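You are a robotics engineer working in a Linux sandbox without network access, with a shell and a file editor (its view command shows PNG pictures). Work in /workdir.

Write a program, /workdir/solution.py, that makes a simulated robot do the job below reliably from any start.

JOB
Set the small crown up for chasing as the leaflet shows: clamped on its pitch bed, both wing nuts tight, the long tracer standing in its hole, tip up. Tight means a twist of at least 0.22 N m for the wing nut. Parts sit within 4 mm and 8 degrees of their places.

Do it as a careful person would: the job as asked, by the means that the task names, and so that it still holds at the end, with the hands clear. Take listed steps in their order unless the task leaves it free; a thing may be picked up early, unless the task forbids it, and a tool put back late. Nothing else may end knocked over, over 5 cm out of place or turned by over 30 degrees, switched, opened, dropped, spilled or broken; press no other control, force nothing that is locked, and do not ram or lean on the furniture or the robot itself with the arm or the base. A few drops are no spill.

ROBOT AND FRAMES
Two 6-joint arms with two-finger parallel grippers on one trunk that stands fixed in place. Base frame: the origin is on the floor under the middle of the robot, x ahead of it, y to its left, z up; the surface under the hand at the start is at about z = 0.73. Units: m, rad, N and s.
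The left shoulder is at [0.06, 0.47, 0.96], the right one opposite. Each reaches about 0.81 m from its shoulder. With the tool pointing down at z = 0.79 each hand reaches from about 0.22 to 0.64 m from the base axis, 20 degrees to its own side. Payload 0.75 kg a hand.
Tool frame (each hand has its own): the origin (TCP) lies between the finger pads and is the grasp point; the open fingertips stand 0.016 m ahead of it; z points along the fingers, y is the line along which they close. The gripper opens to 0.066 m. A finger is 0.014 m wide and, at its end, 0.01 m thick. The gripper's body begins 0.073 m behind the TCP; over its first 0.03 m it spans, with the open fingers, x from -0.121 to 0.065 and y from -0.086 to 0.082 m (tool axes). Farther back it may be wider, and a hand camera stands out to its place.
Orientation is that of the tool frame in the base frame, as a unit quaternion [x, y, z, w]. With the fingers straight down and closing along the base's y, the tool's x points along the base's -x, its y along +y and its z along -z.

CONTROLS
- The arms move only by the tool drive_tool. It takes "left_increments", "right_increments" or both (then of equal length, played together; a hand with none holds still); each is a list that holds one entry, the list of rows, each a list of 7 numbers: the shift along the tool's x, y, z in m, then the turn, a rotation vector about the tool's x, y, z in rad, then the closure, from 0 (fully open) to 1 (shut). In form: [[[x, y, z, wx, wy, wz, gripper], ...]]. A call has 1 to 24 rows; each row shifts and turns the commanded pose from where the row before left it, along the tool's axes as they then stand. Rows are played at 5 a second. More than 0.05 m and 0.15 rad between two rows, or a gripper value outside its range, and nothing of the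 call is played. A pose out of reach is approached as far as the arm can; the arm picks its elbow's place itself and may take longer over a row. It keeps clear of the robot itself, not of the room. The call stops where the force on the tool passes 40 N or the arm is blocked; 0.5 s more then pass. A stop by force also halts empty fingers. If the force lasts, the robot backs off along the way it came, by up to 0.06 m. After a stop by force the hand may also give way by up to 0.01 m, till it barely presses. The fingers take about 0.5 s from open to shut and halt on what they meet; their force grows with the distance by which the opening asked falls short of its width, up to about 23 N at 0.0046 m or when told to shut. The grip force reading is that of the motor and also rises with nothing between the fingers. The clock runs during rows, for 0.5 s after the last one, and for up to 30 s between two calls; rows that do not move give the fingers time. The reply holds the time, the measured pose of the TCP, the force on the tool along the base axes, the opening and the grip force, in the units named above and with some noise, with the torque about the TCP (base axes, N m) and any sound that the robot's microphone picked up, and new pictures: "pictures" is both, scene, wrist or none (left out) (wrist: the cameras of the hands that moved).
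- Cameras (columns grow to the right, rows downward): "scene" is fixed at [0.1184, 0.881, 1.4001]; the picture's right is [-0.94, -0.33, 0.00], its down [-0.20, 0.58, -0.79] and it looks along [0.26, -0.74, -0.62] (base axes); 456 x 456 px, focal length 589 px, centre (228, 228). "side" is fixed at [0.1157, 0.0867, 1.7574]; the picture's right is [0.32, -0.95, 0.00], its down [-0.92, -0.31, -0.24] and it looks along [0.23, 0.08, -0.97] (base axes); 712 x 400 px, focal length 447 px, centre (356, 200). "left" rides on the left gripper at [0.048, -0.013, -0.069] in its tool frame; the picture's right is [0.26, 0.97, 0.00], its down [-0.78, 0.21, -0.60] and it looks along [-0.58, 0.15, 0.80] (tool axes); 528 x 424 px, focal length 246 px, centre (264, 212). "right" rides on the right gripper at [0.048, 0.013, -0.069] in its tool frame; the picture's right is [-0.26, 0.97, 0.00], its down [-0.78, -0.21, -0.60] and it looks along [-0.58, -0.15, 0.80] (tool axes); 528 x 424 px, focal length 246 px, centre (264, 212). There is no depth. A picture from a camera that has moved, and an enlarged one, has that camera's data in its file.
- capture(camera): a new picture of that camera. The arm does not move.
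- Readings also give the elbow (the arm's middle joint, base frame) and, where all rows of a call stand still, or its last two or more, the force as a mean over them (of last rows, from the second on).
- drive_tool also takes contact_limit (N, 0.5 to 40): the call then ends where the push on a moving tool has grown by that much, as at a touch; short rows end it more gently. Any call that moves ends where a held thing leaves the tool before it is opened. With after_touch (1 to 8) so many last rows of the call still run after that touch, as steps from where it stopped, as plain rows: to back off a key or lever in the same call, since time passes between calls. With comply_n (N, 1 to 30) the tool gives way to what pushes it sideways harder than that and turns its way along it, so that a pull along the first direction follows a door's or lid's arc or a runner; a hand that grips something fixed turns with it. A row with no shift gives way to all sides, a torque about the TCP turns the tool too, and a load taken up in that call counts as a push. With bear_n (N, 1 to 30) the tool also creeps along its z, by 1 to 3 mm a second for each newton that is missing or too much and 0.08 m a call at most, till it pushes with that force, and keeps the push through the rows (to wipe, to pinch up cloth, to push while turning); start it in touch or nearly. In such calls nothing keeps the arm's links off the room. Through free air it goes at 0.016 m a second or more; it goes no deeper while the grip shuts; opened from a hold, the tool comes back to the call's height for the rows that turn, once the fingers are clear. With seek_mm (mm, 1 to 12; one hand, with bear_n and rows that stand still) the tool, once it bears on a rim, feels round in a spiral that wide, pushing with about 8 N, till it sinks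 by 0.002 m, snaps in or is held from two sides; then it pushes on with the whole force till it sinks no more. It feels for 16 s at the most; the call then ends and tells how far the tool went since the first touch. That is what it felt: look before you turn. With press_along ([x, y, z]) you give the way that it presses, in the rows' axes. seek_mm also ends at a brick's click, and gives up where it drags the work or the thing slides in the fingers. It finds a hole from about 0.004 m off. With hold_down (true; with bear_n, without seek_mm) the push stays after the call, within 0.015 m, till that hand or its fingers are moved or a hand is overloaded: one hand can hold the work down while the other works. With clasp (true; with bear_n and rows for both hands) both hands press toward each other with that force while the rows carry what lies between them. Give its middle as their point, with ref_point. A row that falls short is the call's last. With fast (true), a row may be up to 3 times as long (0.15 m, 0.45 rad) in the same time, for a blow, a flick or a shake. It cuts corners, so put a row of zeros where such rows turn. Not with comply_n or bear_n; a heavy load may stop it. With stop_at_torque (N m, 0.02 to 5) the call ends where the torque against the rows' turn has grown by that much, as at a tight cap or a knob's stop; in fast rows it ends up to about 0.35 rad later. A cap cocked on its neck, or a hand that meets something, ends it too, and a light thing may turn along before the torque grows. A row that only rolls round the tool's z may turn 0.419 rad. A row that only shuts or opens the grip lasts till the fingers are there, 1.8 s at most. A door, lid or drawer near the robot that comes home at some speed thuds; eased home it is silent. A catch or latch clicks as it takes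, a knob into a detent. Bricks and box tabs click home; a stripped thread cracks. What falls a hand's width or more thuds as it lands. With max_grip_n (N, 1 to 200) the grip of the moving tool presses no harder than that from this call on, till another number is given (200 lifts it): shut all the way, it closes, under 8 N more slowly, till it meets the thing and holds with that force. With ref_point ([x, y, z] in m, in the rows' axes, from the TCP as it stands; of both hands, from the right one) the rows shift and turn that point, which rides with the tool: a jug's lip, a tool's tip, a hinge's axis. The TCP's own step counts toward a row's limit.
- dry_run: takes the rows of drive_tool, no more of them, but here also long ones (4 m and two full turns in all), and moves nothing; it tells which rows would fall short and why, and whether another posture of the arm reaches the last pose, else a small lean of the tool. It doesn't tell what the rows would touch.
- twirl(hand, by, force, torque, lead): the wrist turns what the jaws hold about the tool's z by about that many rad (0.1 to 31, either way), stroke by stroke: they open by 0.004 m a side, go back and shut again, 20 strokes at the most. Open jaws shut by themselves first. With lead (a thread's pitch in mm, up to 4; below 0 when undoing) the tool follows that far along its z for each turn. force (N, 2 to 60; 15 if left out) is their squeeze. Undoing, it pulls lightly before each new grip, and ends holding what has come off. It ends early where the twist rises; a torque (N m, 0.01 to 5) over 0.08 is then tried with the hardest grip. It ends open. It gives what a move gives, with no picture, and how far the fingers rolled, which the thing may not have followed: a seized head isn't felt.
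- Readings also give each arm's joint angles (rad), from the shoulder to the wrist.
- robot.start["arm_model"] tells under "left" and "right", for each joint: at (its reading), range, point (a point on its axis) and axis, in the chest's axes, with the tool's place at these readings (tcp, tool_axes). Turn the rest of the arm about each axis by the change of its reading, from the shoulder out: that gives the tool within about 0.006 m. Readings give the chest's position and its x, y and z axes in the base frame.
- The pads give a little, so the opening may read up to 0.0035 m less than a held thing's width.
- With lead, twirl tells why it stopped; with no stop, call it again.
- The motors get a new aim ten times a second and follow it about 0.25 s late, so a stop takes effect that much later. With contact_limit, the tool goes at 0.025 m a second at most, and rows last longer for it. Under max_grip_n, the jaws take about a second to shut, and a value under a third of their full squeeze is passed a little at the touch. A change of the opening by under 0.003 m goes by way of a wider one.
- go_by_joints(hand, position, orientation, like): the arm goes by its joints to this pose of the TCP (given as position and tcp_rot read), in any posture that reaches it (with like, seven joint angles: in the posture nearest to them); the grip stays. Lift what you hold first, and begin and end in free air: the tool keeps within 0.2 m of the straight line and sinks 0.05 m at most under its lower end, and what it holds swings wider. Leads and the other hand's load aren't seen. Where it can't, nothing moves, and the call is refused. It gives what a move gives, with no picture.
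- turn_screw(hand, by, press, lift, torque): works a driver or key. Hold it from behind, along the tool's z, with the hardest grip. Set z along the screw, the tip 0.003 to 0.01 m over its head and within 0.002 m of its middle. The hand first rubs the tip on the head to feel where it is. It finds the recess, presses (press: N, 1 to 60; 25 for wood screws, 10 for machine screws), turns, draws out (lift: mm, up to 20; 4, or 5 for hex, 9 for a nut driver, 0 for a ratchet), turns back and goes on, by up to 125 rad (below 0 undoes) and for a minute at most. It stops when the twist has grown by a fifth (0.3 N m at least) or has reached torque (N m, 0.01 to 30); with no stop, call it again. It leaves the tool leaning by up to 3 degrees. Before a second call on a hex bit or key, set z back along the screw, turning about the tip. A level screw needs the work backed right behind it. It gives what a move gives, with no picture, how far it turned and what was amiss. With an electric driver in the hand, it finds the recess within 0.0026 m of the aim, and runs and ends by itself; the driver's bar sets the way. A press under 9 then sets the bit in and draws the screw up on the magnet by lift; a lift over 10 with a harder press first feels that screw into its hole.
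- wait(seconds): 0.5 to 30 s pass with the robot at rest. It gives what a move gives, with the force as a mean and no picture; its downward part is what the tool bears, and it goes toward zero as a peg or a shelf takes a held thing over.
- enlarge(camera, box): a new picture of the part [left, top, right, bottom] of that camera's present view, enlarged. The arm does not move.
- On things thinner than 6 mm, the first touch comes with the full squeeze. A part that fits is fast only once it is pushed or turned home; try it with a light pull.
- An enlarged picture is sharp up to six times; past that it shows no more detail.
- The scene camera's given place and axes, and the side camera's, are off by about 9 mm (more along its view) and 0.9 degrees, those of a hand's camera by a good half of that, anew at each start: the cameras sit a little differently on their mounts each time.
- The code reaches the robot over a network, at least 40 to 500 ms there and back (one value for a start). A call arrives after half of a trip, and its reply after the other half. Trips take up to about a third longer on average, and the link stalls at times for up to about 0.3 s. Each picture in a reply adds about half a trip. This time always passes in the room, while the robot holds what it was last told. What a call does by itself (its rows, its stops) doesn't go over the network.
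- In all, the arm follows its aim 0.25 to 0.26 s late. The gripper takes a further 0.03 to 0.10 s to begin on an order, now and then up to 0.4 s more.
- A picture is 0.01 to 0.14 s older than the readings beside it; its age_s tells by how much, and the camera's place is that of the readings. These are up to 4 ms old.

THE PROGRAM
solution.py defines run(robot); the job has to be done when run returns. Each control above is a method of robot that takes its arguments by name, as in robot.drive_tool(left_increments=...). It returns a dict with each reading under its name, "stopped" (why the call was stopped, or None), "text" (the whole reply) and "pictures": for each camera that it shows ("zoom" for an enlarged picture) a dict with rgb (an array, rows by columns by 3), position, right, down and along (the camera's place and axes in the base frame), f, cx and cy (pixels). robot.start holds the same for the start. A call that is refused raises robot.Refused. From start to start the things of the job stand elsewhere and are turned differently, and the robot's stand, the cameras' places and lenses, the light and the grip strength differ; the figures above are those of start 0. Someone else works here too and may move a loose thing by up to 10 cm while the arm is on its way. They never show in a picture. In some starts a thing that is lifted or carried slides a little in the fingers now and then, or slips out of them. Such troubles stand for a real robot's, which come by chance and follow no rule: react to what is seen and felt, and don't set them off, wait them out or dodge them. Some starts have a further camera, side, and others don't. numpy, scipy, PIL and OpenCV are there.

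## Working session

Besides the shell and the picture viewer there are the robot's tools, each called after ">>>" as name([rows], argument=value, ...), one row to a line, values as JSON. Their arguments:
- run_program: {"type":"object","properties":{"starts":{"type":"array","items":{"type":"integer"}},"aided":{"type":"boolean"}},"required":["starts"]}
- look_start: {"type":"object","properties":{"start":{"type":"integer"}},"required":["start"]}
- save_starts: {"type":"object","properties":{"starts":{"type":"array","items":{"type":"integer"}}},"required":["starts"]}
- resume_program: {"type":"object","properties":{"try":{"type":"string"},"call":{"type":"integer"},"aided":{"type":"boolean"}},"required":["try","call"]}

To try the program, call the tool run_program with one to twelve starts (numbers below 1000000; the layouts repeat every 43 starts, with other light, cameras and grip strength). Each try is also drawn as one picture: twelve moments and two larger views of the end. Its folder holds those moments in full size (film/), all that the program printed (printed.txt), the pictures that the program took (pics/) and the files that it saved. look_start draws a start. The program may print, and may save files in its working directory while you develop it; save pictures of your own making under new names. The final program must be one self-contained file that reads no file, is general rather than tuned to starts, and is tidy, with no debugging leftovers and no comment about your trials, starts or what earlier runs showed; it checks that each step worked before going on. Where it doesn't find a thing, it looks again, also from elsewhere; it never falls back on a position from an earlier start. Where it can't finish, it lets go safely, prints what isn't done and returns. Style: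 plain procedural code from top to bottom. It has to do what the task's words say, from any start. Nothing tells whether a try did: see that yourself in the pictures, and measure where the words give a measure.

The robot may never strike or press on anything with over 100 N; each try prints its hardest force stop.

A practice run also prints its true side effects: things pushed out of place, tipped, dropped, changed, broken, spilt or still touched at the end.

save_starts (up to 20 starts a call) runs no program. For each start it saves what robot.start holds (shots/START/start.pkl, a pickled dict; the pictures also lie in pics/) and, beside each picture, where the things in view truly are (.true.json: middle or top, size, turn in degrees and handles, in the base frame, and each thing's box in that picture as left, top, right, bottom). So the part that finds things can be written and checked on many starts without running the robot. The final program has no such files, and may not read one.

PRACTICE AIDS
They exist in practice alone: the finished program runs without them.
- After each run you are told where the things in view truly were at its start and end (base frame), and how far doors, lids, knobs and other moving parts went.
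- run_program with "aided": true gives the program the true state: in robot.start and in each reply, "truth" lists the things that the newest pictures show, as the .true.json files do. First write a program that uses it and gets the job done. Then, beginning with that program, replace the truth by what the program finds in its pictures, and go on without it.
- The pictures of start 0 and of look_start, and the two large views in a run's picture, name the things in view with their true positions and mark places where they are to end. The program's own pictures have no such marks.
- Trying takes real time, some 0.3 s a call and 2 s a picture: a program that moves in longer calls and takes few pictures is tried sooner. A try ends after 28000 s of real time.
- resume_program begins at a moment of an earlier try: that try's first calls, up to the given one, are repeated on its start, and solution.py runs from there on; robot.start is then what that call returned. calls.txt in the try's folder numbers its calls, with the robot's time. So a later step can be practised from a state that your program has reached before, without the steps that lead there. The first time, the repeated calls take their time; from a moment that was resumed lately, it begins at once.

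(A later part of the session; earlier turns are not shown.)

```bash
cd /workdir && cat src/d_arm.py src/e_room.py src/f_move.py
```

```text
# ---------------------------------------------------------------- the arms: kinematics and calibration

UPPER, CRANK, FOREARM, WRIST = 0.3, 0.06, 0.3, 0.2
LOWEST = np.array([-2.9, -1.7, 0.45, -2.85, 0.25, -2.92])
HIGHEST = np.array([2.9, 1.22, 2.95, 2.85, 2.1, 2.92])
DOWN = np.diag([-1.0, 1, -1, 1])
# How far off may be: the six joints' zeros, the hand's camera on its mount, and the arm's foot in the work frame.
DOUBT = np.r_[0.06, 0.01, 0.01, 0.05, 0.04, 0.04, [0.006] * 3, [0.009] * 3, 0.03, 0.03, 0.006, 0.001, 0.001]
WOBBLE = np.diag([0.0004] * 3 + [0.0015] * 3) ** 2

ARMS = {}
NOW = {}


def links(hand, angles):
    """The frames of the six joints and of the tool, from the shoulder."""
    side = SIDE[hand]
    frames = [spin(2, side * angles[0])]
    for step in (spin(1, angles[1]), shift(CRANK, 0, UPPER) @ spin(1, angles[2]),
                 shift(z=FOREARM) @ spin(2, side * angles[3]), spin(1, angles[4]), spin(2, side * angles[5]),
                 shift(z=WRIST)):
        frames.append(frames[-1] @ step)
    return frames


def solve_angles(hand, poses):
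    """The joint angles that bring the tool to poses given from the shoulder; the arm is straight where too far."""
    wrist = poses[..., :3, 3] - WRIST * poses[..., :3, 2]
    upper, crank = np.hypot(UPPER, CRANK), np.arctan2(CRANK, UPPER)
    bend = np.arccos(np.clip((norm(wrist) ** 2 - upper ** 2 - FOREARM ** 2) / (2 * upper * FOREARM), -1, 1))
    heading = np.arctan2(wrist[..., 1], wrist[..., 0])
    lean = (np.arctan2(norm(wrist[..., :2]), wrist[..., 2])
            - np.arctan2(FOREARM * np.sin(bend), upper + FOREARM * np.cos(bend)))
    along = np.stack([np.sin(lean + bend) * np.cos(heading), np.sin(lean + bend) * np.sin(heading),
                      np.cos(lean + bend)], -1)
    across = np.stack([-np.sin(heading), np.cos(heading), 0 * heading], -1)
    rest = np.stack([np.cross(across, along), across, along], -2) @ poses[..., :3, :3]
    side = SIDE[hand]
    return np.stack([side * heading, lean - crank, bend + crank, side * np.arctan2(rest[..., 1, 2], rest[..., 0, 2]),
                     np.arccos(np.clip(rest[..., 2, 2], -1, 1)), side * np.arctan2(rest[..., 2, 1], -rest[..., 2, 0])],
                    -1)


def read_angles(hand):
    return np.array(NOW[hand + '_joint angles'])[[0, 1, 3, 4, 5, 6]]


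def read_tool(hand):
    """The tool's pose as the motors tell it, from the shoulder."""
    pose = shift(*(NOW[hand + '_position'] - ARMS[hand]['shoulder']))
    pose[:3, :3] = Rotation.from_quat(NOW[hand + '_tcp_rot']).as_matrix()
    return pose


def read_camera(hand, picture):
    pose = shift(*(picture['position'] - ARMS[hand]['shoulder']))
    pose[:3, :3] = Rotation.from_matrix(np.array([picture[k] for k in ('right', 'down', 'along')]).T).as_matrix()
    return pose


def foot(hand, errors):
    return nudged(ARMS[hand]['foot'], np.r_[errors[12:], 0])


def heading(hand, place):
    """The way from the arm's shoulder to a place, as an angle in the work frame."""
    x, y = np.asarray(place)[:2] - ARMS[hand]['foot'][:2, 3]
    return np.arctan2(y, x)


def true_tool(hand, angles):
    """Where the tool truly is, in the work frame, when the joints read these angles."""
    errors = ARMS[hand]['errors']
    return foot(hand, errors) @ links(hand, angles + errors[:6])[-1]


def tool(hand):
    angles = read_angles(hand)
    return true_tool(hand, angles) @ inv(links(hand, angles)[-1]) @ read_tool(hand)


def angles_for(hand, poses):
    """The joint readings at which the tool truly has these poses in the work frame."""
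    errors = ARMS[hand]['errors']
    return solve_angles(hand, inv(foot(hand, errors)) @ poses) - errors[:6]


def in_range(angles):
    return ((angles > LOWEST) & (angles < HIGHEST)).all(-1)


def mount(hand):
    """The hand's camera in the tool's frame."""
    return ARMS[hand]['mount'] @ to_pose(ARMS[hand]['errors'][6:12])


def true_camera(hand, shot, errors):
    """The camera's true pose for a shot: the joint readings, and the camera as read in the tool's frame at them."""
    angles, camera = shot
    return foot(hand, errors) @ links(hand, angles + errors[:6])[-1] @ camera @ to_pose(errors[6:12])


def camera_slopes(hand, shot):
    """The camera's pose, and how each of the arm's errors moves it, as a motion about the work frame's origin."""
    errors = ARMS[hand]['errors']
    camera = true_camera(hand, shot, errors)
    moves = [true_camera(hand, shot, errors + step) @ inv(camera) for step in np.eye(len(errors)) * 1e-6]
    return camera, np.array([[*move[:3, 3], move[2, 1], move[0, 2], move[1, 0]] for move in moves]).T / 1e-6


def learn_errors(hand):
    """Finds the arm's errors from all its sightings of the base."""
    arm = ARMS[hand]
    for turn in range(2):
        information, pull = np.diag(DOUBT ** -2), -arm['errors'] / DOUBT ** 2
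        for shot, seen, weight in arm['sightings']:
            camera, slopes = camera_slopes(hand, shot)
            miss = to_six(seen @ inv(camera))
            if turn:
                weight = weight / (1 + (miss @ weight @ miss / 25) ** 2)
            information, pull = information + slopes.T @ weight @ slopes, pull + slopes.T @ weight @ miss
        arm['spread'] = np.linalg.inv(information)
        arm['errors'] = arm['errors'] + arm['spread'] @ pull


def note_sighting(hand, shot, seen, information):
    weight = np.linalg.inv(np.linalg.inv(information + 1e-3 * np.eye(6)) + WOBBLE)
    sightings = ARMS[hand]['sightings']
    sightings.append((shot, seen, weight))
    del sightings[12:-12]
    learn_errors(hand)


def set_up_arms(start):
    NOW.update(start)
    for hand in HANDS:
        ARMS[hand] = arm = dict(shoulder=start['chest position'] + np.array([0.06, -0.47 * SIDE[hand], 0]),
                                errors=np.zeros(len(DOUBT)), spread=np.diag(DOUBT ** 2), sightings=[],
                                grip=0.0, held=None, trim=np.zeros(6), adrift=True)
        arm['foot'] = shift(*arm['shoulder'])
        arm['aim'] = read_tool(hand)
        arm['mount'] = inv(read_tool(hand)) @ read_camera(hand, start['pictures'][hand])


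# ---------------------------------------------------------------- keeping clear

ROOM = [block(BOARD_X, BOARD_Y, (-60, 0)), block((-150, 700), (-900, 900), (-90, TABLE_Z)),
        block((-150, 700), (440, 900), (-90, 130)),
        solid([(x, y, z) for x, z in ((228, TABLE_Z), (360, 250), (450, TABLE_Z)) for y in (-300, 300)])]
ROUND_STUDS = [lathed(((7.5, 103), (7.5, 123.8)), x, y) for x, y in STUDS]
TRUNK = [solid([(x, y, z) for x, z in ((0, 600), (170, 600), (170, 865), (150, 930), (100, 960), (0, 960))
                for y in (-700, 700)])]
TRUNK += [block((0, 135), (y - 100, y + 100), (900, 1050)) for y in (-470, 470)]
THINGS = {}
# The bench's frame is the work frame as it was before anything moved the clamp.
PLACES = {'bench': np.eye(4)}


def skin(corners, spacing):
    """Points all over the six-sided body with these eight corners (mm)."""
    corners = np.array(corners, float).reshape(2, 2, 2, 3)
    counts = [int(norm(np.diff(corners, axis=axis)).max() / spacing) + 2 for axis in range(3)]
    shares = [np.linspace((1, 0), (0, 1), count) for count in counts]
    points = np.einsum('ai,bj,ck,ijkd->abcd', *shares, corners)
    outer = np.ones(counts, bool)
    outer[1:-1, 1:-1, 1:-1] = False
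    return points[outer] * MM


def box_skin(xs, ys, zs, spacing=14):
    return skin([(x, y, z) for x in xs for y in ys for z in zs], spacing)


FINGER_SKIN = np.vstack([skin([(x, y, z) for z, xs, ys in ((16, (-7, 7), (0, 10)), (-28, (-19, 16), (0, 21)))
                               for x in xs for y in ys], 8), skin(FINGER[1], 8)])
BODY_SKIN = np.vstack([box_skin((-25, 25), (-86, 86), (-88, -72), 11), box_skin((-32, 32), (-86, 86), (-135, -88), 12),
                       box_skin((-35, 35), (-35, 35), (-235, -135), 24), box_skin((25, 65), (-26, 26), (-92, -66), 11),
                       box_skin((-121, -35), (-32, 32), (-150, -88))])


def hand_skin(gap):
    return np.vstack([BODY_SKIN, FINGER_SKIN + (0, gap / 2, 0), FINGER_SKIN * (1, -1, 1) - (0, gap / 2, 0)])


def shape_skin(shape):
    """Points on a thing's outside: its corners, and more along its long edges."""
    points = [part['corners'][::1 + len(part['corners']) // 40] for part in shape if part['faces'] is not None]
    for edge in np.concatenate([part['edges'] for part in shape]):
        if norm(edge[1] - edge[0]) > 0.02:
            points.append(np.linspace(edge[0], edge[1], int(norm(edge[1] - edge[0]) / 0.008)))
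    return np.vstack(points)


def obstacles(but=None):
    """The convex parts of all that stands about, each with its box in the work frame."""
    bodies = [(BASE + ROUND_STUDS, np.eye(4)), (ROOM + STANDS, PLACES['bench']),
              (TRUNK, ARMS['left']['foot'] @ shift(*-ARMS['left']['shoulder']))]
    bodies += [(thing['shape'], thing['pose']) for thing in THINGS.values()
               if thing is not but and thing['pose'] is not None]
    return [part for shape, pose in bodies for part in placed_parts(shape, pose)]


def placed_parts(shape, pose):
    corners = [(part['faces'], apply(pose, part['corners'])) for part in shape if part['faces'] is not None]
    return [(faces @ inv(pose), points.min(0), points.max(0)) for faces, points in corners]


def clearance(points, parts, enough=0.03):
    """How near the points come to the parts, up to `enough`."""
    low, high, nearest = points.min(0) - enough, points.max(0) + enough, enough
    for faces, part_low, part_high in parts:
        if (part_low < high).all() and (part_high > low).all():
            near = points[((points > part_low - enough) & (points < part_high + enough)).all(1)]
            if len(near):
                nearest = min(nearest, (near @ faces[:, :3].T + faces[:, 3]).max(1).min())
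    return nearest


def moving_skin(hand):
    """The hand as it is now, with what it holds."""
    held = ARMS[hand]['held']
    points = hand_skin(NOW[hand + '_finger_gap'])
    return points if held is None else np.vstack([points, apply(held['in_hand'], shape_skin(held['shape']))])


# ---------------------------------------------------------------- moving

ROBOT = {}


def call(control, **arguments):
    reply = getattr(ROBOT['robot'], control)(**arguments)
    NOW.update(reply)
    return reply


def grip_for(gap):
    return float(np.clip(1 - gap / 0.066, 0, 1))


def play(hand, aims, rest=0, **options):
    """Leads the commanded pose through the aims, a row each; tells whether the arm went all the way."""
    arm = ARMS[hand]
    aims = [arm['aim'], *aims]
    rows = [[*to_six(inv(start) @ end).tolist(), arm['grip']] for start, end in zip(aims, aims[1:])]
    rows += [[0, 0, 0, 0, 0, 0, arm['grip']]] * rest
    for first in range(0, len(rows), 24):
        reply = call('drive_tool', **{hand + '_increments': [rows[first:first + 24]]}, **options)
        if reply['stopped'] or 'out of reach' in reply['text']:
            arm.update(aim=read_tool(hand), adrift=True)
            return False
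    arm['aim'] = aims[-1]
    return True


def tie_aim(hand):
    """Makes the robot's commanded pose the same as the one noted here again, after a stop has left that in doubt."""
    arm = ARMS[hand]
    if arm['adrift']:
        try:
            call('go_by_joints', hand=hand, position=(arm['aim'][:3, 3] + arm['shoulder']).tolist(),
                 orientation=Rotation.from_matrix(arm['aim'][:3, :3]).as_quat().tolist(),
                 like=NOW[hand + '_joint angles'])
            arm['adrift'] = False
        except ROBOT['robot'].Refused:
            pass


def set_grip(hand, grip, **options):
    ARMS[hand]['grip'] = grip
    return play(hand, [], rest=1, **options)


def play_angles(hand, waypoints, stride=0.04, turn=0.14, **options):
    """Leads the commanded joint angles through the waypoints, in rows no longer than a stride and a turn."""
    aims, start = [], solve_angles(hand, ARMS[hand]['aim'])
    for end in waypoints:
        count = 1
        while True:
            poses = [links(hand, angles)[-1] for angles in np.linspace(start, end, count + 1)]
            steps = np.array([between(a, b) for a, b in zip(poses, poses[1:])])
            excess = max(norm(steps[:, :3]).max() / stride, norm(steps[:, 3:]).max() / turn,
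                         np.abs(end - start).max() / count / 0.2)
            if excess <= 1:
                break
            count = max(count + 1, int(count * excess))
        aims += poses[1:]
        start = end
    return play(hand, aims, **options)


def dead_band(hand, angles):
    """The middle and half width of the band by which each joint's command leads its reading, for sag and friction."""
    reach = norm((links(hand, angles)[5] @ shift(z=0.06))[:2, 3])
    middle = np.array([0, 9 - 38 * reach, 2, 0, -3.5, 0]) * MM + ARMS[hand]['trim']
    return middle, np.array([4, 30 * reach - 2, 7, 2.5, 2.5, 4]) * MM


def follow(hand, waypoints, learn=True, **options):
    """Takes the joints' readings through the waypoints, commanding as much beyond each as friction holds them back."""
    arm = ARMS[hand]
    start = at = solve_angles(hand, read_tool(hand))
    lead, commands = solve_angles(hand, arm['aim']) - at, []
    for angles in waypoints:
        middle, half = dead_band(hand, angles)
        change = angles - at
        way = np.sign(change) * (np.abs(change) > 0.0008)
        edge = middle + way * half * np.where(np.abs(change) > 0.02, 1, 0.75)
        short = ((edge - lead) * way > 0) | (np.abs(change) > 0.02)
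        lead, at = np.where(short, edge, lead), angles
        commands.append(np.maximum(angles + lead, LOWEST - 0.1))
    went = play_angles(hand, commands, **options)
    if went and learn:
        at = solve_angles(hand, read_tool(hand))
        moved = ((at - start) * way > 0.003) | (np.abs(change) > 0.02)
        arm['trim'] = np.clip(arm['trim'] + 0.4 * moved * (commands[-1] - at - middle - way * half), -0.05, 0.05)
    return went


def slide(hand, goal, stride=0.012, **options):
    """Moves the tool along a straight line."""
    start = tool(hand)
    way = between(start, goal)
    count = int(max(norm(way[:3]) / stride, norm(way[3:]) / 0.1)) + 1
    poses = np.array([nudged(start, way * share) for share in np.arange(1, count + 1) / count])
    return follow(hand, angles_for(hand, poses), **options)


def relax(hand):
    """Puts the joints' commands in the middle of their friction, so that the arm does not creep from where it is."""
    angles = solve_angles(hand, read_tool(hand))
    play_angles(hand, [angles + dead_band(hand, angles)[0]])


def swung(aim, turn):
    """The commanded pose turned at the wrist, whose joints follow small steps far better than those of the arm."""
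    return aim @ shift(z=-WRIST) @ to_pose([0, 0, 0, *turn]) @ shift(z=WRIST)


def swing_for(hand, goal, point):
    """The turn at the wrist that brings a point of the tool over its place, and how far that turn lifts the point."""
    now = tool(hand)
    moves = np.cross(now[:3, :2].T, apply(now, point) - apply(now, (0, 0, -WRIST))).T
    miss = apply(goal, point) - apply(now, point)
    turn = np.r_[0.85 * np.linalg.solve(moves[:2], miss[:2]), 0.6 * between(now, goal)[3:] @ now[:3, 2]]
    turn = np.clip(turn, -0.025, 0.025)
    return turn, moves[2] @ turn[:2]


def wiggle(hand):
    """Leads the fingertips round a small circle, so that a part that presses on a rim finds its way in."""
    aim, angles = ARMS[hand]['aim'], np.arange(0, 541, 60) * DEG
    play(hand, [swung(aim, (0.012 * np.cos(angle), 0.012 * np.sin(angle), 0)) for angle in angles] + [aim])


def lower(hand, goal, point, guided=0.0, wiggle_over=np.inf):
    """Sinks to a pose in short steps, the wrist keeping a point over its place but for the last, guided stretch.

    It ends there, or where the tool presses on something; returns how far above its place the point stays.
    """
    lag, drags, wiggles = 0.0, [], 2
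    for _ in range(40):
        at = apply(tool(hand), point)
        miss = apply(goal, point) - at
        push = NOW[hand + '_force'][2] - (np.median(drags) if drags else 3)
        stalled = lag > 0.03 or (lag > 0.003 and push > 4.5) or (lag > 0 and push > 10)
        if miss[2] > -0.0008 or (stalled and not (wiggles and wiggle_over < -miss[2] < guided + 0.008)):
            break
        if stalled:
            wiggles -= 1
            wiggle(hand)
            lag = max(lag - (at - apply(tool(hand), point))[2], 0)
            continue
        step = np.clip(-miss[2], 0.0015, 0.003)
        turn, lift = swing_for(hand, goal, point) if -miss[2] > guided else (np.zeros(3), 0.0)
        if not play(hand, [raised(hand, swung(ARMS[hand]['aim'], turn), -max(step + lift, step / 2))]):
            lag = 0.0
            break
        sunk = at[2] - apply(tool(hand), point)[2]
        lag = lag + step - sunk if sunk < 0.4 * step else 0.0
        if lag == 0:
            drags.append(NOW[hand + '_force'][2])
    height = (apply(tool(hand), point) - apply(goal, point))[2]
    if lag > 0.003:
        play(hand, [raised(hand, ARMS[hand]['aim'], lag - 0.001)])
    return height


def raised(hand, aim, by):
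    """The commanded pose shifted so that the tool truly goes straight up."""
    return shift(*(read_tool(hand) @ inv(tool(hand)))[:3, 2] * by) @ aim


def roll(hand, angle, step=0.41, **options):
    """Turns the wrist alone, till its joint is commanded to this angle about the tool's z."""
    aim = ARMS[hand]['aim']
    by = angle - SIDE[hand] * solve_angles(hand, aim)[5]
    count = int(abs(by) / step) + 1
    return play(hand, [aim @ spin(2, by * (k + 1) / count) for k in range(count)], **options)


def route(hand, goal):
    """Joint waypoints to the goal angles that keep the hand and its load clear, rising no more than needed."""
    start, points, parts = read_angles(hand), moving_skin(hand), obstacles()

    def room(angles):
        return clearance(apply(true_tool(hand, angles), points), parts)

    def free(begin, end, least):
        count = int(np.abs(end - begin) @ (0.6, 0.6, 0.5, 0.25, 0.25, 0.13) / 0.015) + 3
        return all(room(angles) > least for angles in np.linspace(begin, end, count)[1:-1])

    rise = np.array([0, -1, 0, 0, 0, 0])
    at_start, at_goal = min(room(start), 0.018) - 0.003, min(room(goal), 0.018) - 0.003
    if free(start, goal, min(at_start, at_goal, 0.015) if np.abs(goal - start).max() < 0.3 else 0.018):
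        return [goal]
    for height in (0.05, 0.1, 0.16, 0.24, 0.33, 0.45, 0.6):
        for up, down in ((height, 0), (0, height), (height, height / 3), (height / 3, height), (height, height)):
            first, second = start + up * rise, goal + down * rise
            if free(first, second, 0.02) and free(start, first, at_start) and free(second, goal, at_goal):
                return [first] * (up > 0) + [second] * (down > 0) + [goal]
    return None


def travel(hand, goal, **options):
    """Takes the tool to a pose by a clear way; tells whether it got there."""
    angles = angles_for(hand, goal)
    waypoints = route(hand, angles) if in_range(angles) else None
    if waypoints is None:
        return False
    tie_aim(hand)
    stride = 0.04 if ARMS[hand]['held'] is None else 0.025
    return follow(hand, waypoints, stride=stride, rest=1, **options)


def park(hand):
    """Puts the arm up and out of the way, on its own side."""
    angles = np.array([0.15, -0.35, 1.95, 0, 1.45, 0.15])
    if np.abs(read_angles(hand) - angles)[:3].max() > 0.1:
        travel(hand, true_tool(hand, angles))
```

```bash
cd /workdir && cat src/g_look.py src/h_parts.py src/i_find.py
```

```text
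# ---------------------------------------------------------------- looking

# Colours against the board's, as the middle and half width of redness, yellowness and log brightness.
COLOURS = {'red': ((0.52, -0.25, -0.3), (0.19, 0.2, 1.2)), 'wood': ((0.205, 0.155, 0.15), (0.07, 0.075, 1.0)),
           'brass': ((0.25, 0.72, -0.3), (0.32, 0.47, 1.4)), 'silver': ((0.05, 0.08, 0.7), (0.07, 0.085, 1.0)),
           'pitch': ((0.05, 0.04, -1.1), (0.055, 0.075, 1.15)), 'steel': ((0.045, 0.095, -0.3), (0.07, 0.08, 0.9))}


def log_colour(rgb):
    red, green, blue = np.moveaxis(np.log(rgb + 8), -1, 0)
    return np.stack([red - green, 2 * green - red - blue, (red + green + blue) / 3], -1)


def likeness(view, colour, pixels):
    """How well these pixels agree with a colour; an overexposed channel is taken to be as bright as that asks for."""
    middle, width = COLOURS[colour]
    redness, yellowness, _ = view['board'] + middle
    rgb = sample(view['rgb'], pixels)
    burnt = (rgb > 246) & ((rgb[..., 2:] <= 246) | (colour == 'silver'))
    for channel, step in ((1, redness + yellowness), (0, redness)):
        expected = (rgb[..., channel + 1] + 8) * np.exp(step) - 8
        rgb[..., channel] = np.maximum(rgb[..., channel], expected * burnt[..., channel])
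    return np.exp(-(((log_colour(rgb) - view['board'] - middle) / width) ** 4).sum(-1))


def grid(xs, ys, z, spacing):
    x, y = np.meshgrid(np.arange(*xs, spacing), np.arange(*ys, spacing), indexing='ij')
    return np.stack([x, y, np.full(x.shape, z)], -1)


def balance(hand, view):
    """Notes the board's colour in this view, or keeps the last one where little of the board is seen."""
    points = apply(PLACES['bench'], grid((-0.14, 0.21), (-0.36, 0.36), 0, 0.008).reshape(-1, 3))
    points = points[in_sight(past(view), points)]
    board = ARMS[hand].setdefault('board', np.array([-0.025, 0.015, 4.83]))
    if len(points) > 30:
        colours = log_colour(sample(view['rgb'], project(view, points)[None]))[0]
        for width in ((0.1, 0.12, 0.6), (0.03, 0.04, 0.5)):
            near = colours[(np.abs(colours - board) < width).all(1)]
            board = np.median(near, 0) if len(near) > 25 else board
    ARMS[hand]['board'] = view['board'] = board


def aim_view(hand, view):
    """Gives the view its camera's true pose, and the fingers that hide part of it."""
    view['camera'] = true_camera(hand, view['shot'], ARMS[hand]['errors'])
    view['tool'] = view['camera'] @ inv(mount(hand))
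    view['hiding'] = fingers_at(view['tool'], NOW[hand + '_finger_gap'])


def read_view(hand, picture):
    view, angles = make_view(picture, None), read_angles(hand)
    view['shot'] = angles, inv(links(hand, angles)[-1]) @ read_camera(hand, picture)
    aim_view(hand, view)
    balance(hand, view)
    return view


def past(view, but=None):
    """The view with the base and the known things added to what hides part of it."""
    bodies = [] if but is BASE else [(BASE, np.eye(4))]
    for thing in THINGS.values():
        if thing is not but and thing['pose'] is not None:
            bodies.append((thing['shape'], thing['pose']))
    for hand in HANDS:
        held = ARMS[hand]['held']
        if held is not None and held is not but:
            bodies.append((held['shape'], tool(hand) @ held['in_hand']))
    return dict(view, hiding=view['hiding'] + bodies)


def sight_base(hand, view):
    """Fits the base in the view and learns the arm's errors from it; tells whether the base was found."""
    camera, slopes = camera_slopes(hand, view['shot'])
    spread = slopes @ ARMS[hand]['spread'] @ slopes.T + 4 * WOBBLE
    seen = past(view, BASE)
    pixels, _, moves = edge_points(seen, BASE, np.eye(4))
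    if len(pixels) < 100:
        return False
    doubt = np.sqrt(((moves @ spread) * moves).sum(1).mean())
    fits = []
    for roll in ((-3, 0, 3) if doubt > 4 else (0,)):
        base = camera @ spin(2, roll * DEG) @ inv(camera)
        if doubt > 2:
            du, dv = best_slide(seen, BASE, base, int(min(4 * doubt, 60)))[0] * 0.85 / view['f']
            base = camera @ to_pose([0, 0, 0, -dv, du, 0]) @ inv(camera) @ base
        fits.append(fit(seen, BASE, base, spread, (12, 6, 4, 3) if doubt > 2 else (6, 3, 3)))
    base, (share, _), information = max(fits, key=lambda found: found[1])
    if share < 0.62:
        return False
    note_sighting(hand, view['shot'], inv(base) @ camera, information)
    aim_view(hand, view)
    balance(hand, view)
    return True


def snap(hand):
    """A view from where the hand is."""
    return read_view(hand, call('capture', camera=hand)['pictures'][hand])


def close_up(hand, view, points, most=4):
    """An enlarged view of these points, if that is worth a picture."""
    size = np.array(view['rgb'].shape[1::-1])
    pixels = project(view, points)
    zoom = min(most, *(size / (np.ptp(pixels, axis=0) + 24)))
    if zoom < 1.5:
        return view
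    corner = np.clip((pixels.min(0) + pixels.max(0) - size / zoom) / 2, 0, size - size / zoom)
    box = [int(side) for side in (*corner, *(corner + size / zoom))]
    return read_view(hand, call('enlarge', camera=hand, box=box)['pictures']['zoom'])


def view_pose(hand, target, distance, roll=None, lean=0.0, swing=0.0, above=0.02):
    """The tool pose, of those that are reached and clear, that best sees the target from this far.

    Roll is the tool's heading in the work frame; lean and swing tip it away from the shoulder and across that way.
    """
    out = heading(hand, target)
    rolls = out + np.arange(-150, 151, 30) * DEG if roll is None else roll + np.array([0, -20, 20, -40, 40]) * DEG
    sight = apply(mount(hand), distance * np.array([0, -np.sin(21 * DEG), np.cos(21 * DEG)]))
    poses, costs = [], []
    for extra in np.arange(-10, 51, 6) * DEG:
        for turn in rolls:
            pose = spin(2, out) @ spin(1, -lean - extra) @ spin(0, swing) @ spin(2, turn - out) @ DOWN
            poses.append(shift(*target) @ pose @ shift(*-sight))
            costs.append(2 * abs(extra) + (0 if roll is None else abs(turn - roll)))
    angles = angles_for(hand, np.array(poses))
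    costs = costs + 0.1 * np.abs(angles - read_angles(hand)).max(1)
    points, parts = moving_skin(hand), obstacles()
    for k in np.argsort(costs):
        if in_range(angles[k]) and clearance(apply(poses[k], points), parts, above) >= above:
            return poses[k]
    return None


def look(hand, target, distance, **options):
    """Goes to look at a point and returns the view, or None where the arm cannot."""
    pose = view_pose(hand, np.asarray(target, float), distance, **options)
    if pose is None or not travel(hand, pose):
        return None
    return snap(hand)


def spot_base(views, floor):
    """The base's rough pose, from where the views show its red wood near the floor pose; None if they do not."""
    plane = apply(floor, grid((-0.35, 0.35), (-0.6, 0.6), 0.031, 0.005))
    red = np.zeros(plane.shape[:2], np.float32)
    for view in views:
        seen = in_sight(view, plane.reshape(-1, 3)).reshape(red.shape)
        red += seen * (2 * likeness(view, 'red', project(view, plane)) - 1)
    around = grid((-0.17, 0.171), (-0.17, 0.171), 0, 0.005)
    best = (0.3, None)
    for yaw in np.arange(-90, 90, 3) * DEG:
        outside = (np.abs(apply(spin(2, -yaw), around))[..., :2] - (0.085, 0.12)).max(-1)
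        kernel = np.where(outside < 0, 1.0, np.where(outside < 0.025, -0.5, 0))
        votes = cv2.filter2D(red, -1, kernel / np.abs(kernel).sum(), borderType=cv2.BORDER_CONSTANT)
        if votes.max() > best[0]:
            x, y, _ = plane.reshape(-1, 3)[votes.argmax()]
            best = (votes.max(), shift(x, y, floor[2, 3]) @ spin(2, yaw))
    return best[1]


def find_base(start):
    """Looks for the base, sweeping the arms over the table if need be, and makes its frame the work frame."""
    views = [read_view(hand, start['pictures'][hand]) for hand in HANDS]
    for hand, turn in ((None, 0), ('left', 0.6), ('right', 0.6), ('left', 1.0), ('right', 1.0), ('left', 0.2)):
        if hand:
            park(OTHER[hand])
            tie_aim(hand)
            follow(hand, [np.array([turn, 0.2, 1.35, 0, 1.45, 0])], rest=1)
            views.append(snap(hand))
        base = spot_base(views, shift(0.45, 0, 0.7445))
        if base is not None:
            for arm in ARMS.values():
                arm['foot'] = inv(base) @ arm['foot']
            return True
    return False


def calibrate(hand):
    """Learns the arm's errors by looking at the base from many sides; tells whether they are known well enough."""
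    arm = ARMS[hand]
    park(OTHER[hand])
    for distance, roll, lean, swing in ((0.36, 0, 0, 0), (0.33, 70, 0, 12), (0.27, 130, 15, 25), (0.26, 10, 35, 0),
                                        (0.27, -130, 15, -25), (0.3, -70, 0, -12), (0.22, 0, 0, 0),
                                        (0.33, 40, 20, -20), (0.33, -40, 20, 20), (0.3, 100, 0, 0), (0.3, -100, 0, 0)):
        view = look(hand, (0, 0.015, 0.04), distance, roll=heading(hand, (0, 0)) + roll * DEG, lean=lean * DEG,
                    swing=swing * DEG, above=0.05)
        base = None if view is None or arm['sightings'] else spot_base([view], np.eye(4))
        if base is not None:
            arm['foot'] = inv(base) @ arm['foot']
            aim_view(hand, view)
        if view is not None:
            sight_base(hand, view)
        if len(arm['sightings']) >= 7:
            break
    return len(arm['sightings']) >= 4


# ---------------------------------------------------------------- the loose parts: how they rest, are held and end

PINCH = np.array([0, 0, 10]) * MM
ALONG_X = spin(2, 90 * DEG) @ DOWN
LYING = spin(1, 90 * DEG)
TIPPED = spin(0, 99 * DEG)
# Let go on the rim of its hub like this, a nut falls upright.
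ON_RIM = shift(z=0.0032) @ spin(0, 20 * DEG)


def pinches(point, way, width, lean, cost=0.0, slack=20, deep=16, step=10, flips=(0, 180), swings=(0,), squares=False,
            rough=False):
    """Grasps at a point of a part (mm), the open fingertips reaching no more than `deep` below it.

    `way` turns the upright tool into the part's frame. From there it leans in the fingers' plane by up to `lean`
    degrees and swings across it. 'approach' is the tool's pose on the lying part and 'tool' that on the held one; they
    differ where flat sides square the part in the fingers. A rough grasp leaves in doubt how the part sits in them,
    and only serves to bring it to a better place.
    """
    gap, grasps = min(width + slack, 66), []
    tips = np.array(oblong((-7, 7), (-gap / 2 - 10, gap / 2 + 10), 6))
    for angle, swing, flip in itertools.product(range(-lean, lean + 1, step), swings, flips):
        turn = spin(1, angle * DEG) @ spin(0, swing * DEG)
        frame = shift(*np.array(point) * MM) @ way @ shift(z=min(deep - apply(turn, tips)[:, 2].max(), 0) * MM) @ turn
        grip = spin(2, flip * DEG) @ shift(*-PINCH)
        grasps.append(dict(approach=frame @ grip, tool=frame @ spin(0, -swing * squares * DEG) @ grip,
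                           width=width * MM, gap=gap * MM, cost=cost, rough=rough))
    return grasps


def turns(pose, count):
    return [pose @ spin(2, 2 * np.pi * k / count) for k in range(count)]


BED_GRASPS = [*pinches((0, 0, 22), ALONG_X, 55.6, 50),
              *pinches((0, -8, 22), ALONG_X, 55.6, 20, 0.3),
              *pinches((0, 0, 17), ALONG_X, 55.6, 40, 3, step=20, swings=(-10, 10), squares=True)]
CROWN_GRASPS = [*pinches((0, 0, 14), LYING, 57.5, 40),
                *pinches((0, 0, 14), LYING, 57.5, 40, 2, step=20, swings=(-15, 15))]
BAR_GRASPS = [*pinches((-34, 0, 6.5), DOWN, 24, 50, deep=7.5, flips=[0]),
              *pinches((34, 0, 6.5), DOWN, 24, 50, deep=7.5, flips=[180]),
              *pinches((0, 0, 6.5), DOWN, 24, 40, 1.5, deep=7.5),
              *(grasp for x in (-60, 60) for grasp in pinches((x, 0, 6.5), DOWN, 24, 40, 2.5, 14, 7.5, 20)),
              *(grasp for x in (-45, 0, 45)
                for grasp in pinches((x, 0, 6.5), DOWN, 24, 30, 3, 11, 8, 15, swings=(-11, 11), squares=True))]
NUT_GRASPS = [*pinches((0, 0, 17), ALONG_X, 40.8, 50, 0, 16),
              *pinches((0, 0, 8.5), DOWN, 17.5, 50, 0.5, 16, 7),
              *(grasp for yaw in (-22, 22)
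                for grasp in pinches((0, 0, 8.5), spin(2, yaw * DEG) @ DOWN, 17.5, 45, 1.2, 20, 7, 15)),
              *(grasp for yaw in (-45, 45)
                for grasp in pinches((0, 0, 8.5), spin(2, yaw * DEG) @ DOWN, 17.5, 45, 1.5, 28, 7, 15, rough=True)),
              *(grasp for x in (-15.5, 15.5) for grasp in pinches((x, 0, 17), DOWN, 3.8, 45, 2.5, 12, 15, 15,
                                                                  swings=(-35, -18, 18, 35), squares=True, rough=True)),
              *pinches((0, 0, 17), inv(TIPPED) @ ALONG_X, 40.8, 55, 0.8, 12, 5.2, rough=True),
              *(grasp for yaw in range(-60, 61, 30) for grasp in
                pinches((0, 0, 9), inv(TIPPED) @ spin(2, yaw * DEG) @ DOWN, 20, 45, 3, 28, 7, 15, rough=True))]
TRACER_GRASPS = [grasp for way in (LYING, spin(2, -90 * DEG) @ LYING) for grasp in (
    *pinches((0, 0, -2), way, 9.8, 55, deep=3.6, step=5),
    *pinches((0, 0, -30), way, 9.8, 40, 2, 14, 3.6, 20),
    *pinches((0, 0, 18), way, 9.8, 40, 2, 14, 3.6, 20),
    *pinches((0, 0, -2), way, 9.8, 40, 3, 10, 3.6, 20, swings=(-12, 12), squares=True))]

# rests: how a part lies on a flat top; perches: how on its stands; footprint: the half sizes of what it stands on;
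# sure: the score from which a fit counts as the part; mouth: how far over its place it meets what it is set into;
# foot: its point that goes in first; play: how far over its place it may be let go; marks: the points that have to be
# within the leeway of their places; wobble: by how many degrees it may turn in the fingers, about the tool's axes.
KINDS = {
    'bed': dict(shape=BED, colour='pitch', grasps=BED_GRASPS, rests=[np.eye(4)], perches=[], footprint=(0.028, 0.055),
                sure=0.5, zoom=4, mouth=0.008, foot=(0, 0, 0), play=0.007, wobble=(0.01, 6, 0.01),
                marks=oblong((-0.028, 0.028), (-0.055, 0.055), 0), leeway=0.0038),
    'crown': dict(shape=CROWN, colour='silver', grasps=CROWN_GRASPS, rests=[shift(z=0.0265) @ spin(1, 80 * DEG)],
                  perches=[shift(z=0.035) @ LYING], footprint=(0.05, 0.05), sure=0.45, zoom=1, mouth=0.012,
                  foot=(0, 0, 0), play=0.005, wobble=(2, 6, 2), marks=[(0, 0, -0.025), (0, 0, 0.025)], leeway=0.0035),
    'bar': dict(shape=BAR, colour='wood', grasps=BAR_GRASPS, rests=[shift(z=0.003)], perches=[shift(z=0.012)],
                footprint=(0.03, 0.012), sure=0.55, zoom=4, mouth=0.021, foot=(0, 0, 0), play=0.005, wobble=(2, 6, 2),
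                marks=[(-0.068, 0, 0), (0.068, 0, 0)], leeway=0.003),
    'nut': dict(shape=NUT, colour='brass', grasps=NUT_GRASPS, rests=[np.eye(4), shift(z=0.0092) @ TIPPED], perches=[],
                footprint=(0.012, 0.012), sure=0.48, zoom=4, mouth=0.002, foot=(0, 0, 0), play=0.002, wobble=(5, 6, 6),
< truncated lines 281-301 >
... inner=inner_points(shape, low, high))
    return THINGS[name]


# ---------------------------------------------------------------- finding the loose parts

BENCH = np.array([[-0.15, -0.52], [0.27, 0.385]])


def spread_of(axes, shifts, turns):
    """The covariance of a nudge with these doubts (mm, degrees) along the axes of a pose."""
    frame = np.kron(np.eye(2), axes[:3, :3])
    return frame @ np.diag(np.r_[np.array(shifts) * MM, np.array(turns) * DEG] ** 2) @ frame.T


def corners_of(thing, pose):
    return apply(pose, np.vstack([part['corners'] for part in thing['shape']]))


def middle_of(thing, pose):
    return apply(pose, thing['middle'])


def paint(size, outlines):
    """The mask of the convex hulls of these sets of pixels."""
    mask = np.zeros(size, np.uint8)
    for pixels in outlines:
        cv2.fillConvexPoly(mask, cv2.convexHull(np.round(np.clip(pixels, -1e5, 1e5) * 8).astype(np.int32)), 1, shift=3)
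    return mask


def solids_at(shape, pose):
    return [apply(pose, part['corners']) for part in shape if part['faces'] is not None]


def colour_map(view, colour):
    """For each pixel: 1 where it has the colour, -1 where it has not, and 0 where the fingers are."""
    if colour not in view:
        size = view['rgb'].shape[:2]
        fingers = [project(view, corners) for shape, pose in view['hiding'][:2] for corners in solids_at(shape, pose)]
        free = 1 - cv2.dilate(paint(size, fingers), np.ones((5, 5)))
        view[colour] = ((2 * likeness(view, colour, np.mgrid[:size[1], :size[0]].T) - 1) * free).astype(np.float32)
    return view[colour]


def stencil(outlines, rim_width):
    """Weights that sum a colour map over these outlines (px round their middle) less a rim round them."""
    half = int(max(np.abs(pixels).max() for pixels in outlines)) + rim_width + 2
    inside = paint((2 * half + 1,) * 2, [pixels + half for pixels in outlines])
    around = cv2.dilate(inside, cv2.getStructuringElement(cv2.MORPH_ELLIPSE, (2 * rim_width + 1,) * 2)) - inside
    return np.float32(0.62 * inside / inside.sum() - 0.38 * around / around.sum())


def cast(view, points, height):
    """Where the camera's rays through the points meet the level plane at this height."""
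    eye = view['camera'][:3, 3]
    return eye + (points - eye) * (height - eye[2]) / (points[..., 2:] - eye[2])


def colour_plan(view, colour, plane):
    """The colour map as it falls on a level grid; 0 where that is out of view or seen at too flat an angle."""
    pixels = project(view, plane).astype(np.float32)
    alike = cv2.remap(colour_map(view, colour), pixels[..., 0], pixels[..., 1], cv2.INTER_LINEAR)
    return alike * (unit(view['camera'][:3, 3] - plane)[..., 2] > 0.5)


def spot(view, thing, spacing=0.003):
    """The places where the view shows the part's colour in about its outline, each with its vote, best first."""
    plane = grid((-0.22, 0.33), (-0.58, 0.45), middle_of(thing, thing['rests'][0])[2], spacing)
    alike = colour_plan(view, thing['colour'], plane)
    for other in THINGS.values():
        if other is not thing and other['pose'] is not None and other['kind'] == thing['kind']:
            alike[norm(plane - cast(view, middle_of(other, other['pose']), plane[0, 0, 2])) < 0.024] = -1
    votes = np.full(alike.shape, -1.0)
    for rest in thing['rests']:
        for pose in turns(np.eye(4), 24):
            outlines = [(corners - middle_of(thing, pose @ rest))[:, 1::-1] / spacing
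                        for corners in solids_at(thing['shape'], pose @ rest)]
            votes = np.maximum(votes, cv2.filter2D(alike, -1, stencil(outlines, 3), borderType=cv2.BORDER_CONSTANT))
    on_bench = apply(inv(PLACES['bench']), plane)[..., :2]
    votes[((on_bench < BENCH[0]) | (on_bench > BENCH[1])).any(-1)] = -1
    places = []
    while votes.max() > 0.15 and len(places) < 4:
        places.append((votes.max(), plane.reshape(-1, 3)[votes.argmax()]))
        votes[norm(plane - places[-1][1]) < max(thing['size'], 0.035)] = -1
    return places


def ground(points):
    """The height of the table, the board, the base or a stand under each point."""
    heights = np.full(len(points), TABLE_Z * MM)
    on_bench = apply(inv(PLACES['bench']), points)
    for part, local in [(BASE[0], points)] + [(part, on_bench) for part in (ROOM[0], *STANDS)]:
        low, high = part['corners'].min(0), part['corners'].max(0)
        under = ((local > low) & (local < high))[:, :2].all(1)
        heights[under] = np.maximum(heights[under], high[2])
    return heights


def proposals(view, thing, place, reach=0.022):
    """The ways in which the part may lie near this place that best fill its colour in the view."""
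    spacing, half = thing['size'] / 40, 1.6 * thing['size'] + reach + 0.008
    plane = place + grid((-half, half), (-half, half), 0, spacing)
    alike, near = colour_plan(view, thing['colour'], plane), norm(plane - place) < reach
    levels = np.unique(ground(plane[::4, ::4].reshape(-1, 3)))
    ways = [(level, shift(z=level) @ rest) for level in levels for rest in thing['rests']]
    ways += [(None, perch) for perch in thing['perches'] if ((levels > 0.005) & (levels < 0.025)).any()]
    found = []
    for level, rest in ways:
        middle = middle_of(thing, rest)
        for turn in turns(np.eye(4), 36):
            pose = shift(*cast(view, place, middle[2])) @ turn @ shift(*-middle) @ rest
            outlines = [(cast(view, corners, place[2]) - place)[:, 1::-1] / spacing
                        for corners in solids_at(thing['shape'], pose)]
            votes = cv2.filter2D(alike, -1, stencil(outlines, int(0.005 / spacing) + 1))[near]
            pose = shift(*cast(view, plane[near][votes.argmax()], middle[2])) @ turn @ shift(*-middle) @ rest
            under = ground(apply(pose, thing['inner']))
            if level is None or ((under > level).mean() < 0.1 and (under == level).mean() > 0.3):
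                found.append((votes.max(), pose))
    return [pose for _, pose in sorted(found, key=lambda pair: -pair[0])[:16]]


def colour_share(view, thing, pose):
    """How much of what the view shows of the part in this pose has the part's colour."""
    points = apply(pose, thing['inner'])
    points = points[in_sight(view, points)]
    return likeness(view, thing['colour'], project(view, points)[None]).mean() if len(points) > 10 else 0.0


def match(view, thing, poses, spread, reaches):
    """Fits the part from each of these poses; returns how well it agrees with the view and its pose, best first.

    Colour counts only for a part that lies loose: on the clamp or in the fingers, metal mirrors what is near.
    """
    seen, found = past(view, thing), []
    loose = not thing['seated'] and all(arm['held'] is not thing for arm in ARMS.values())
    for pose in poses:
        pose, shares, _ = fit(seen, thing['shape'], pose, spread, reaches)
        found.append((np.mean(shares) * (min(1, 0.2 + 2 * colour_share(seen, thing, pose)) if loose else 1), pose))
    return sorted(found, key=lambda pair: -pair[0])


def shade(view, pose, points):
    """The log brightness at these points of a part (mm), and which of them are in sight."""
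    points = apply(pose, np.array(points) * MM)
    return log_colour(sample(view['rgb'], project(view, points)[None]))[0, :, 2], in_sight(view, points)


def hollow_sign(view, pose):
    """How much more the shading varies where the bed's hollow should be wide than at the same place turned round."""
    varies = []
    for way in (1, -1):
        rows = [shade(view, pose, [(x, way * y, 29.7) for x in range(-22, 23, 2)]) for y in range(14, 43, 2)]
        shades, seen = np.array(rows).swapaxes(0, 1)
        flat = np.median(shade(view, pose, [(x, way * 49, 29.7) for x in range(-22, 23, 2)])[0])
        outer = np.abs(np.arange(-22, 23, 2)) > 16
        telling = (outer | (np.arange(14, 43, 2)[:, None] > 36)) & (seen > 0)
        varies.append(np.abs(shades - flat)[telling].mean() if telling.sum() > 30 else np.nan)
    return np.nan_to_num(np.log(varies[0] / varies[1]))


def tip_sign(view, pose):
    """How much more the tracer lightens where its tip should begin than at the same place turned round."""
    near = apply(inv(pose), view['camera'][:3, 3])
    face = 4.5 * np.sign(near[:2]) * (np.abs(near[:2]) == np.abs(near[:2]).max())
    steps = []
    for way in (1, -1):
        shades, seen = shade(view, pose, [(*face * (1 - (z > 26) * 0.25), way * z) for z in (19, 21, 23, 29, 31, 33)])
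        steps.append(abs(shades[3:].mean() - shades[:3].mean()) if seen.all() else 0.0)
    return 4 * (steps[0] - steps[1])


SIGNS = {'bed': (hollow_sign, spin(2, np.pi)), 'tracer': (tip_sign, spin(0, np.pi))}
LEVEL = spread_of(np.eye(4), (6, 6, 1), (0.8, 0.8, 8))
LEANING = spread_of(np.eye(4), (6, 6, 5), (7, 7, 8))


def refit(hand, view, thing, fits):
    """Refines the best rough fits on an enlarged view: as the part is supposed to lie, or leaning if it clearly does.

    A nut on its side rocks onto either wing; its pose is given with the wings level, as it is to be gripped.
    """
    near = close_up(hand, view, corners_of(thing, fits[0][1]), thing['zoom'])
    level = match(near, thing, [pose for _, pose in fits[:6]], LEVEL, (12, 6, 4, 3))
    leaning = level[:3]
    for reaches in ((12, 8, 6), (8, 4, 3)):
        leaning = match(near, thing, [pose for _, pose in leaning], LEANING, reaches)
    margin = 0.05 if thing['kind'] == 'bar' or level[0][0] < 0.55 else 0.15
    score, pose = leaning[0] if leaning[0][0] > level[0][0] + margin else level[0]
    if thing['kind'] == 'nut' and abs(pose[2, 2]) < 0.5:
        pose = pose @ spin(2, -np.arctan2(pose[2, 0], pose[2, 1]))
    return near, score, pose


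def study(hand, view, thing, place):
    """The part's pose, if the view shows the whole of it near this place and tells its way round; else None."""
    fits = match(view, thing, proposals(view, thing, place), LEVEL, (8, 4, 3))
    if not fits or fits[0][0] < 0.6 * thing['sure']:
        return None
    near, score, pose = refit(hand, view, thing, fits)
    if score < thing['sure'] or in_sight(view, apply(pose, thing['inner'])).mean() < 0.85:
        return None
    if thing['kind'] not in SIGNS:
        return pose
    sign, turned_round = SIGNS[thing['kind']]
    sign = sign(past(near, thing), pose)
    return None if abs(sign) < 0.45 else pose if sign > 0 else pose @ turned_round


def confirm(hand, thing, others=()):
    """Fits the part where it is supposed to be, or in one of the other poses; forgets its pose if it is not there."""
    view = snap(hand)
    starts = [shift(x, y) @ thing['pose'] for x, y in ((0, 0), (0.006, 0), (-0.006, 0), (0, 0.006), (0, -0.006))]
    _, score, pose = refit(hand, view, thing, match(view, thing, [*starts, *others], LEVEL, (12, 6, 4, 3)))
    if score > 0.85 * thing['sure']:
        thing['pose'] = pose
    else:
        forget(thing)
    return thing['pose'] is not None


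def forget(thing):
    thing.update(last=middle_of(thing, thing['pose']), pose=None, seated=False)


def free_hand(place):
    """The nearer of the hands that hold nothing, opened, with the other one out of the way."""
    hand = min(HANDS, key=lambda hand: norm(ARMS[hand]['foot'][:2, 3] - place[:2]) + (ARMS[hand]['held'] is not None))
    park(OTHER[hand])
    ARMS[hand]['grip'] = 0.0
    return hand


def examine(thing, place):
    """Looks for the part near this place from close by, from up to three sides; tells whether it was found."""
    hand = free_hand(place)
    for turn in (0, 90, -90):
        view = look(hand, place, 0.21, roll=heading(hand, place) + turn * DEG if turn else None)
        if view is not None:
            spots = [spotted for _, spotted in spot(view, thing) if norm((spotted - place)[:2]) < 0.13]
            if not spots:
                return False
            place = spots[0]
            thing['pose'] = study(hand, view, thing, place)
            if thing['pose'] is not None:
                return True
    return False


def overview(x, y, turn):
    hand = free_hand(np.array([x, y]))
    view = look(hand, (x, y, 0), 0.33, roll=heading(hand, (x, y)) + turn * DEG, above=0.08)
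    if view is not None:
        sight_base(hand, view)
    return view


SWEEPS = ([(0.12, 0.25, 50), (0, 0.25, -50), (0, -0.25, 50), (0.12, -0.25, -50)],
          [(0.16, 0.05, -40), (-0.05, 0.1, 100), (0, 0.3, 130), (-0.05, -0.1, -100), (0.05, -0.4, 0), (0.16, -0.05, 40)],
          [(0.1, 0.15, -120), (-0.05, 0.2, 0), (0, 0, 0), (-0.05, -0.2, 0), (0.15, -0.35, 110), (0.1, -0.15, 120)])


def find(things):
    """Looks for these parts, first where they were last and then all over the bench; tells whether all were found."""
    for thing in things:
        if thing['pose'] is None and thing['last'] is not None:
            examine(thing, thing['last'])
    for sweep in SWEEPS:
        missing = [thing for thing in things if thing['pose'] is None]
        views = [overview(*target) for target in sweep if missing]
        for thing in missing:
            spots = [pair for view in views if view is not None for pair in spot(view, thing)]
            tried = []
            for _, place in sorted(spots, key=lambda pair: -pair[0]):
                if thing['pose'] is None and len(tried) < 3 and all(norm(place - other) > 0.05 for other in tried):
                    tried.append(place)
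                    examine(thing, place)
    return all(thing['pose'] is not None for thing in things)


def look_round(place):
    """Finds anew the loose parts that lay near this place, as one of them may have been moved."""
    near = [thing for thing in THINGS.values() if thing['pose'] is not None and not thing['seated']
            and norm((middle_of(thing, thing['pose']) - place)[:2]) < thing['size'] + 0.15]
    for thing in near:
        forget(thing)
        find([thing])


def check_clamp(hand):
    """Looks whether the clamp has been moved, and lets the work frame go with it; tells whether it had been."""
    park(OTHER[hand])
    view = look(hand, (0, 0.015, 0.04), 0.33, above=0.05)
    if view is None:
        return False
    starts = [start for start in (np.eye(4), spot_base([view], np.eye(4))) if start is not None]
    spread = spread_of(np.eye(4), (10, 10, 0.01), (0.01, 0.01, 4))
    fits = [fit(past(view, BASE), BASE, start, spread, (16, 12, 6, 4, 3)) for start in starts]
    base, (share, _), _ = max(fits, key=lambda found: found[1])
    if share < 0.5 or norm(between(np.eye(4), base) * (1, 1, 1, 0, 0, 0.1)) < 0.002:
        return False
    back = inv(base)
    PLACES['bench'] = back @ PLACES['bench']
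    for name, arm in ARMS.items():
        arm['foot'] = back @ arm['foot']
        arm['sightings'] = [(shot, back @ seen, weight) for shot, seen, weight in arm['sightings']]
        learn_errors(name)
    for thing in THINGS.values():
        for key in ('pose', 'taken'):
            if thing[key] is not None and not thing['seated']:
                thing[key] = back @ thing[key]
    return True
```

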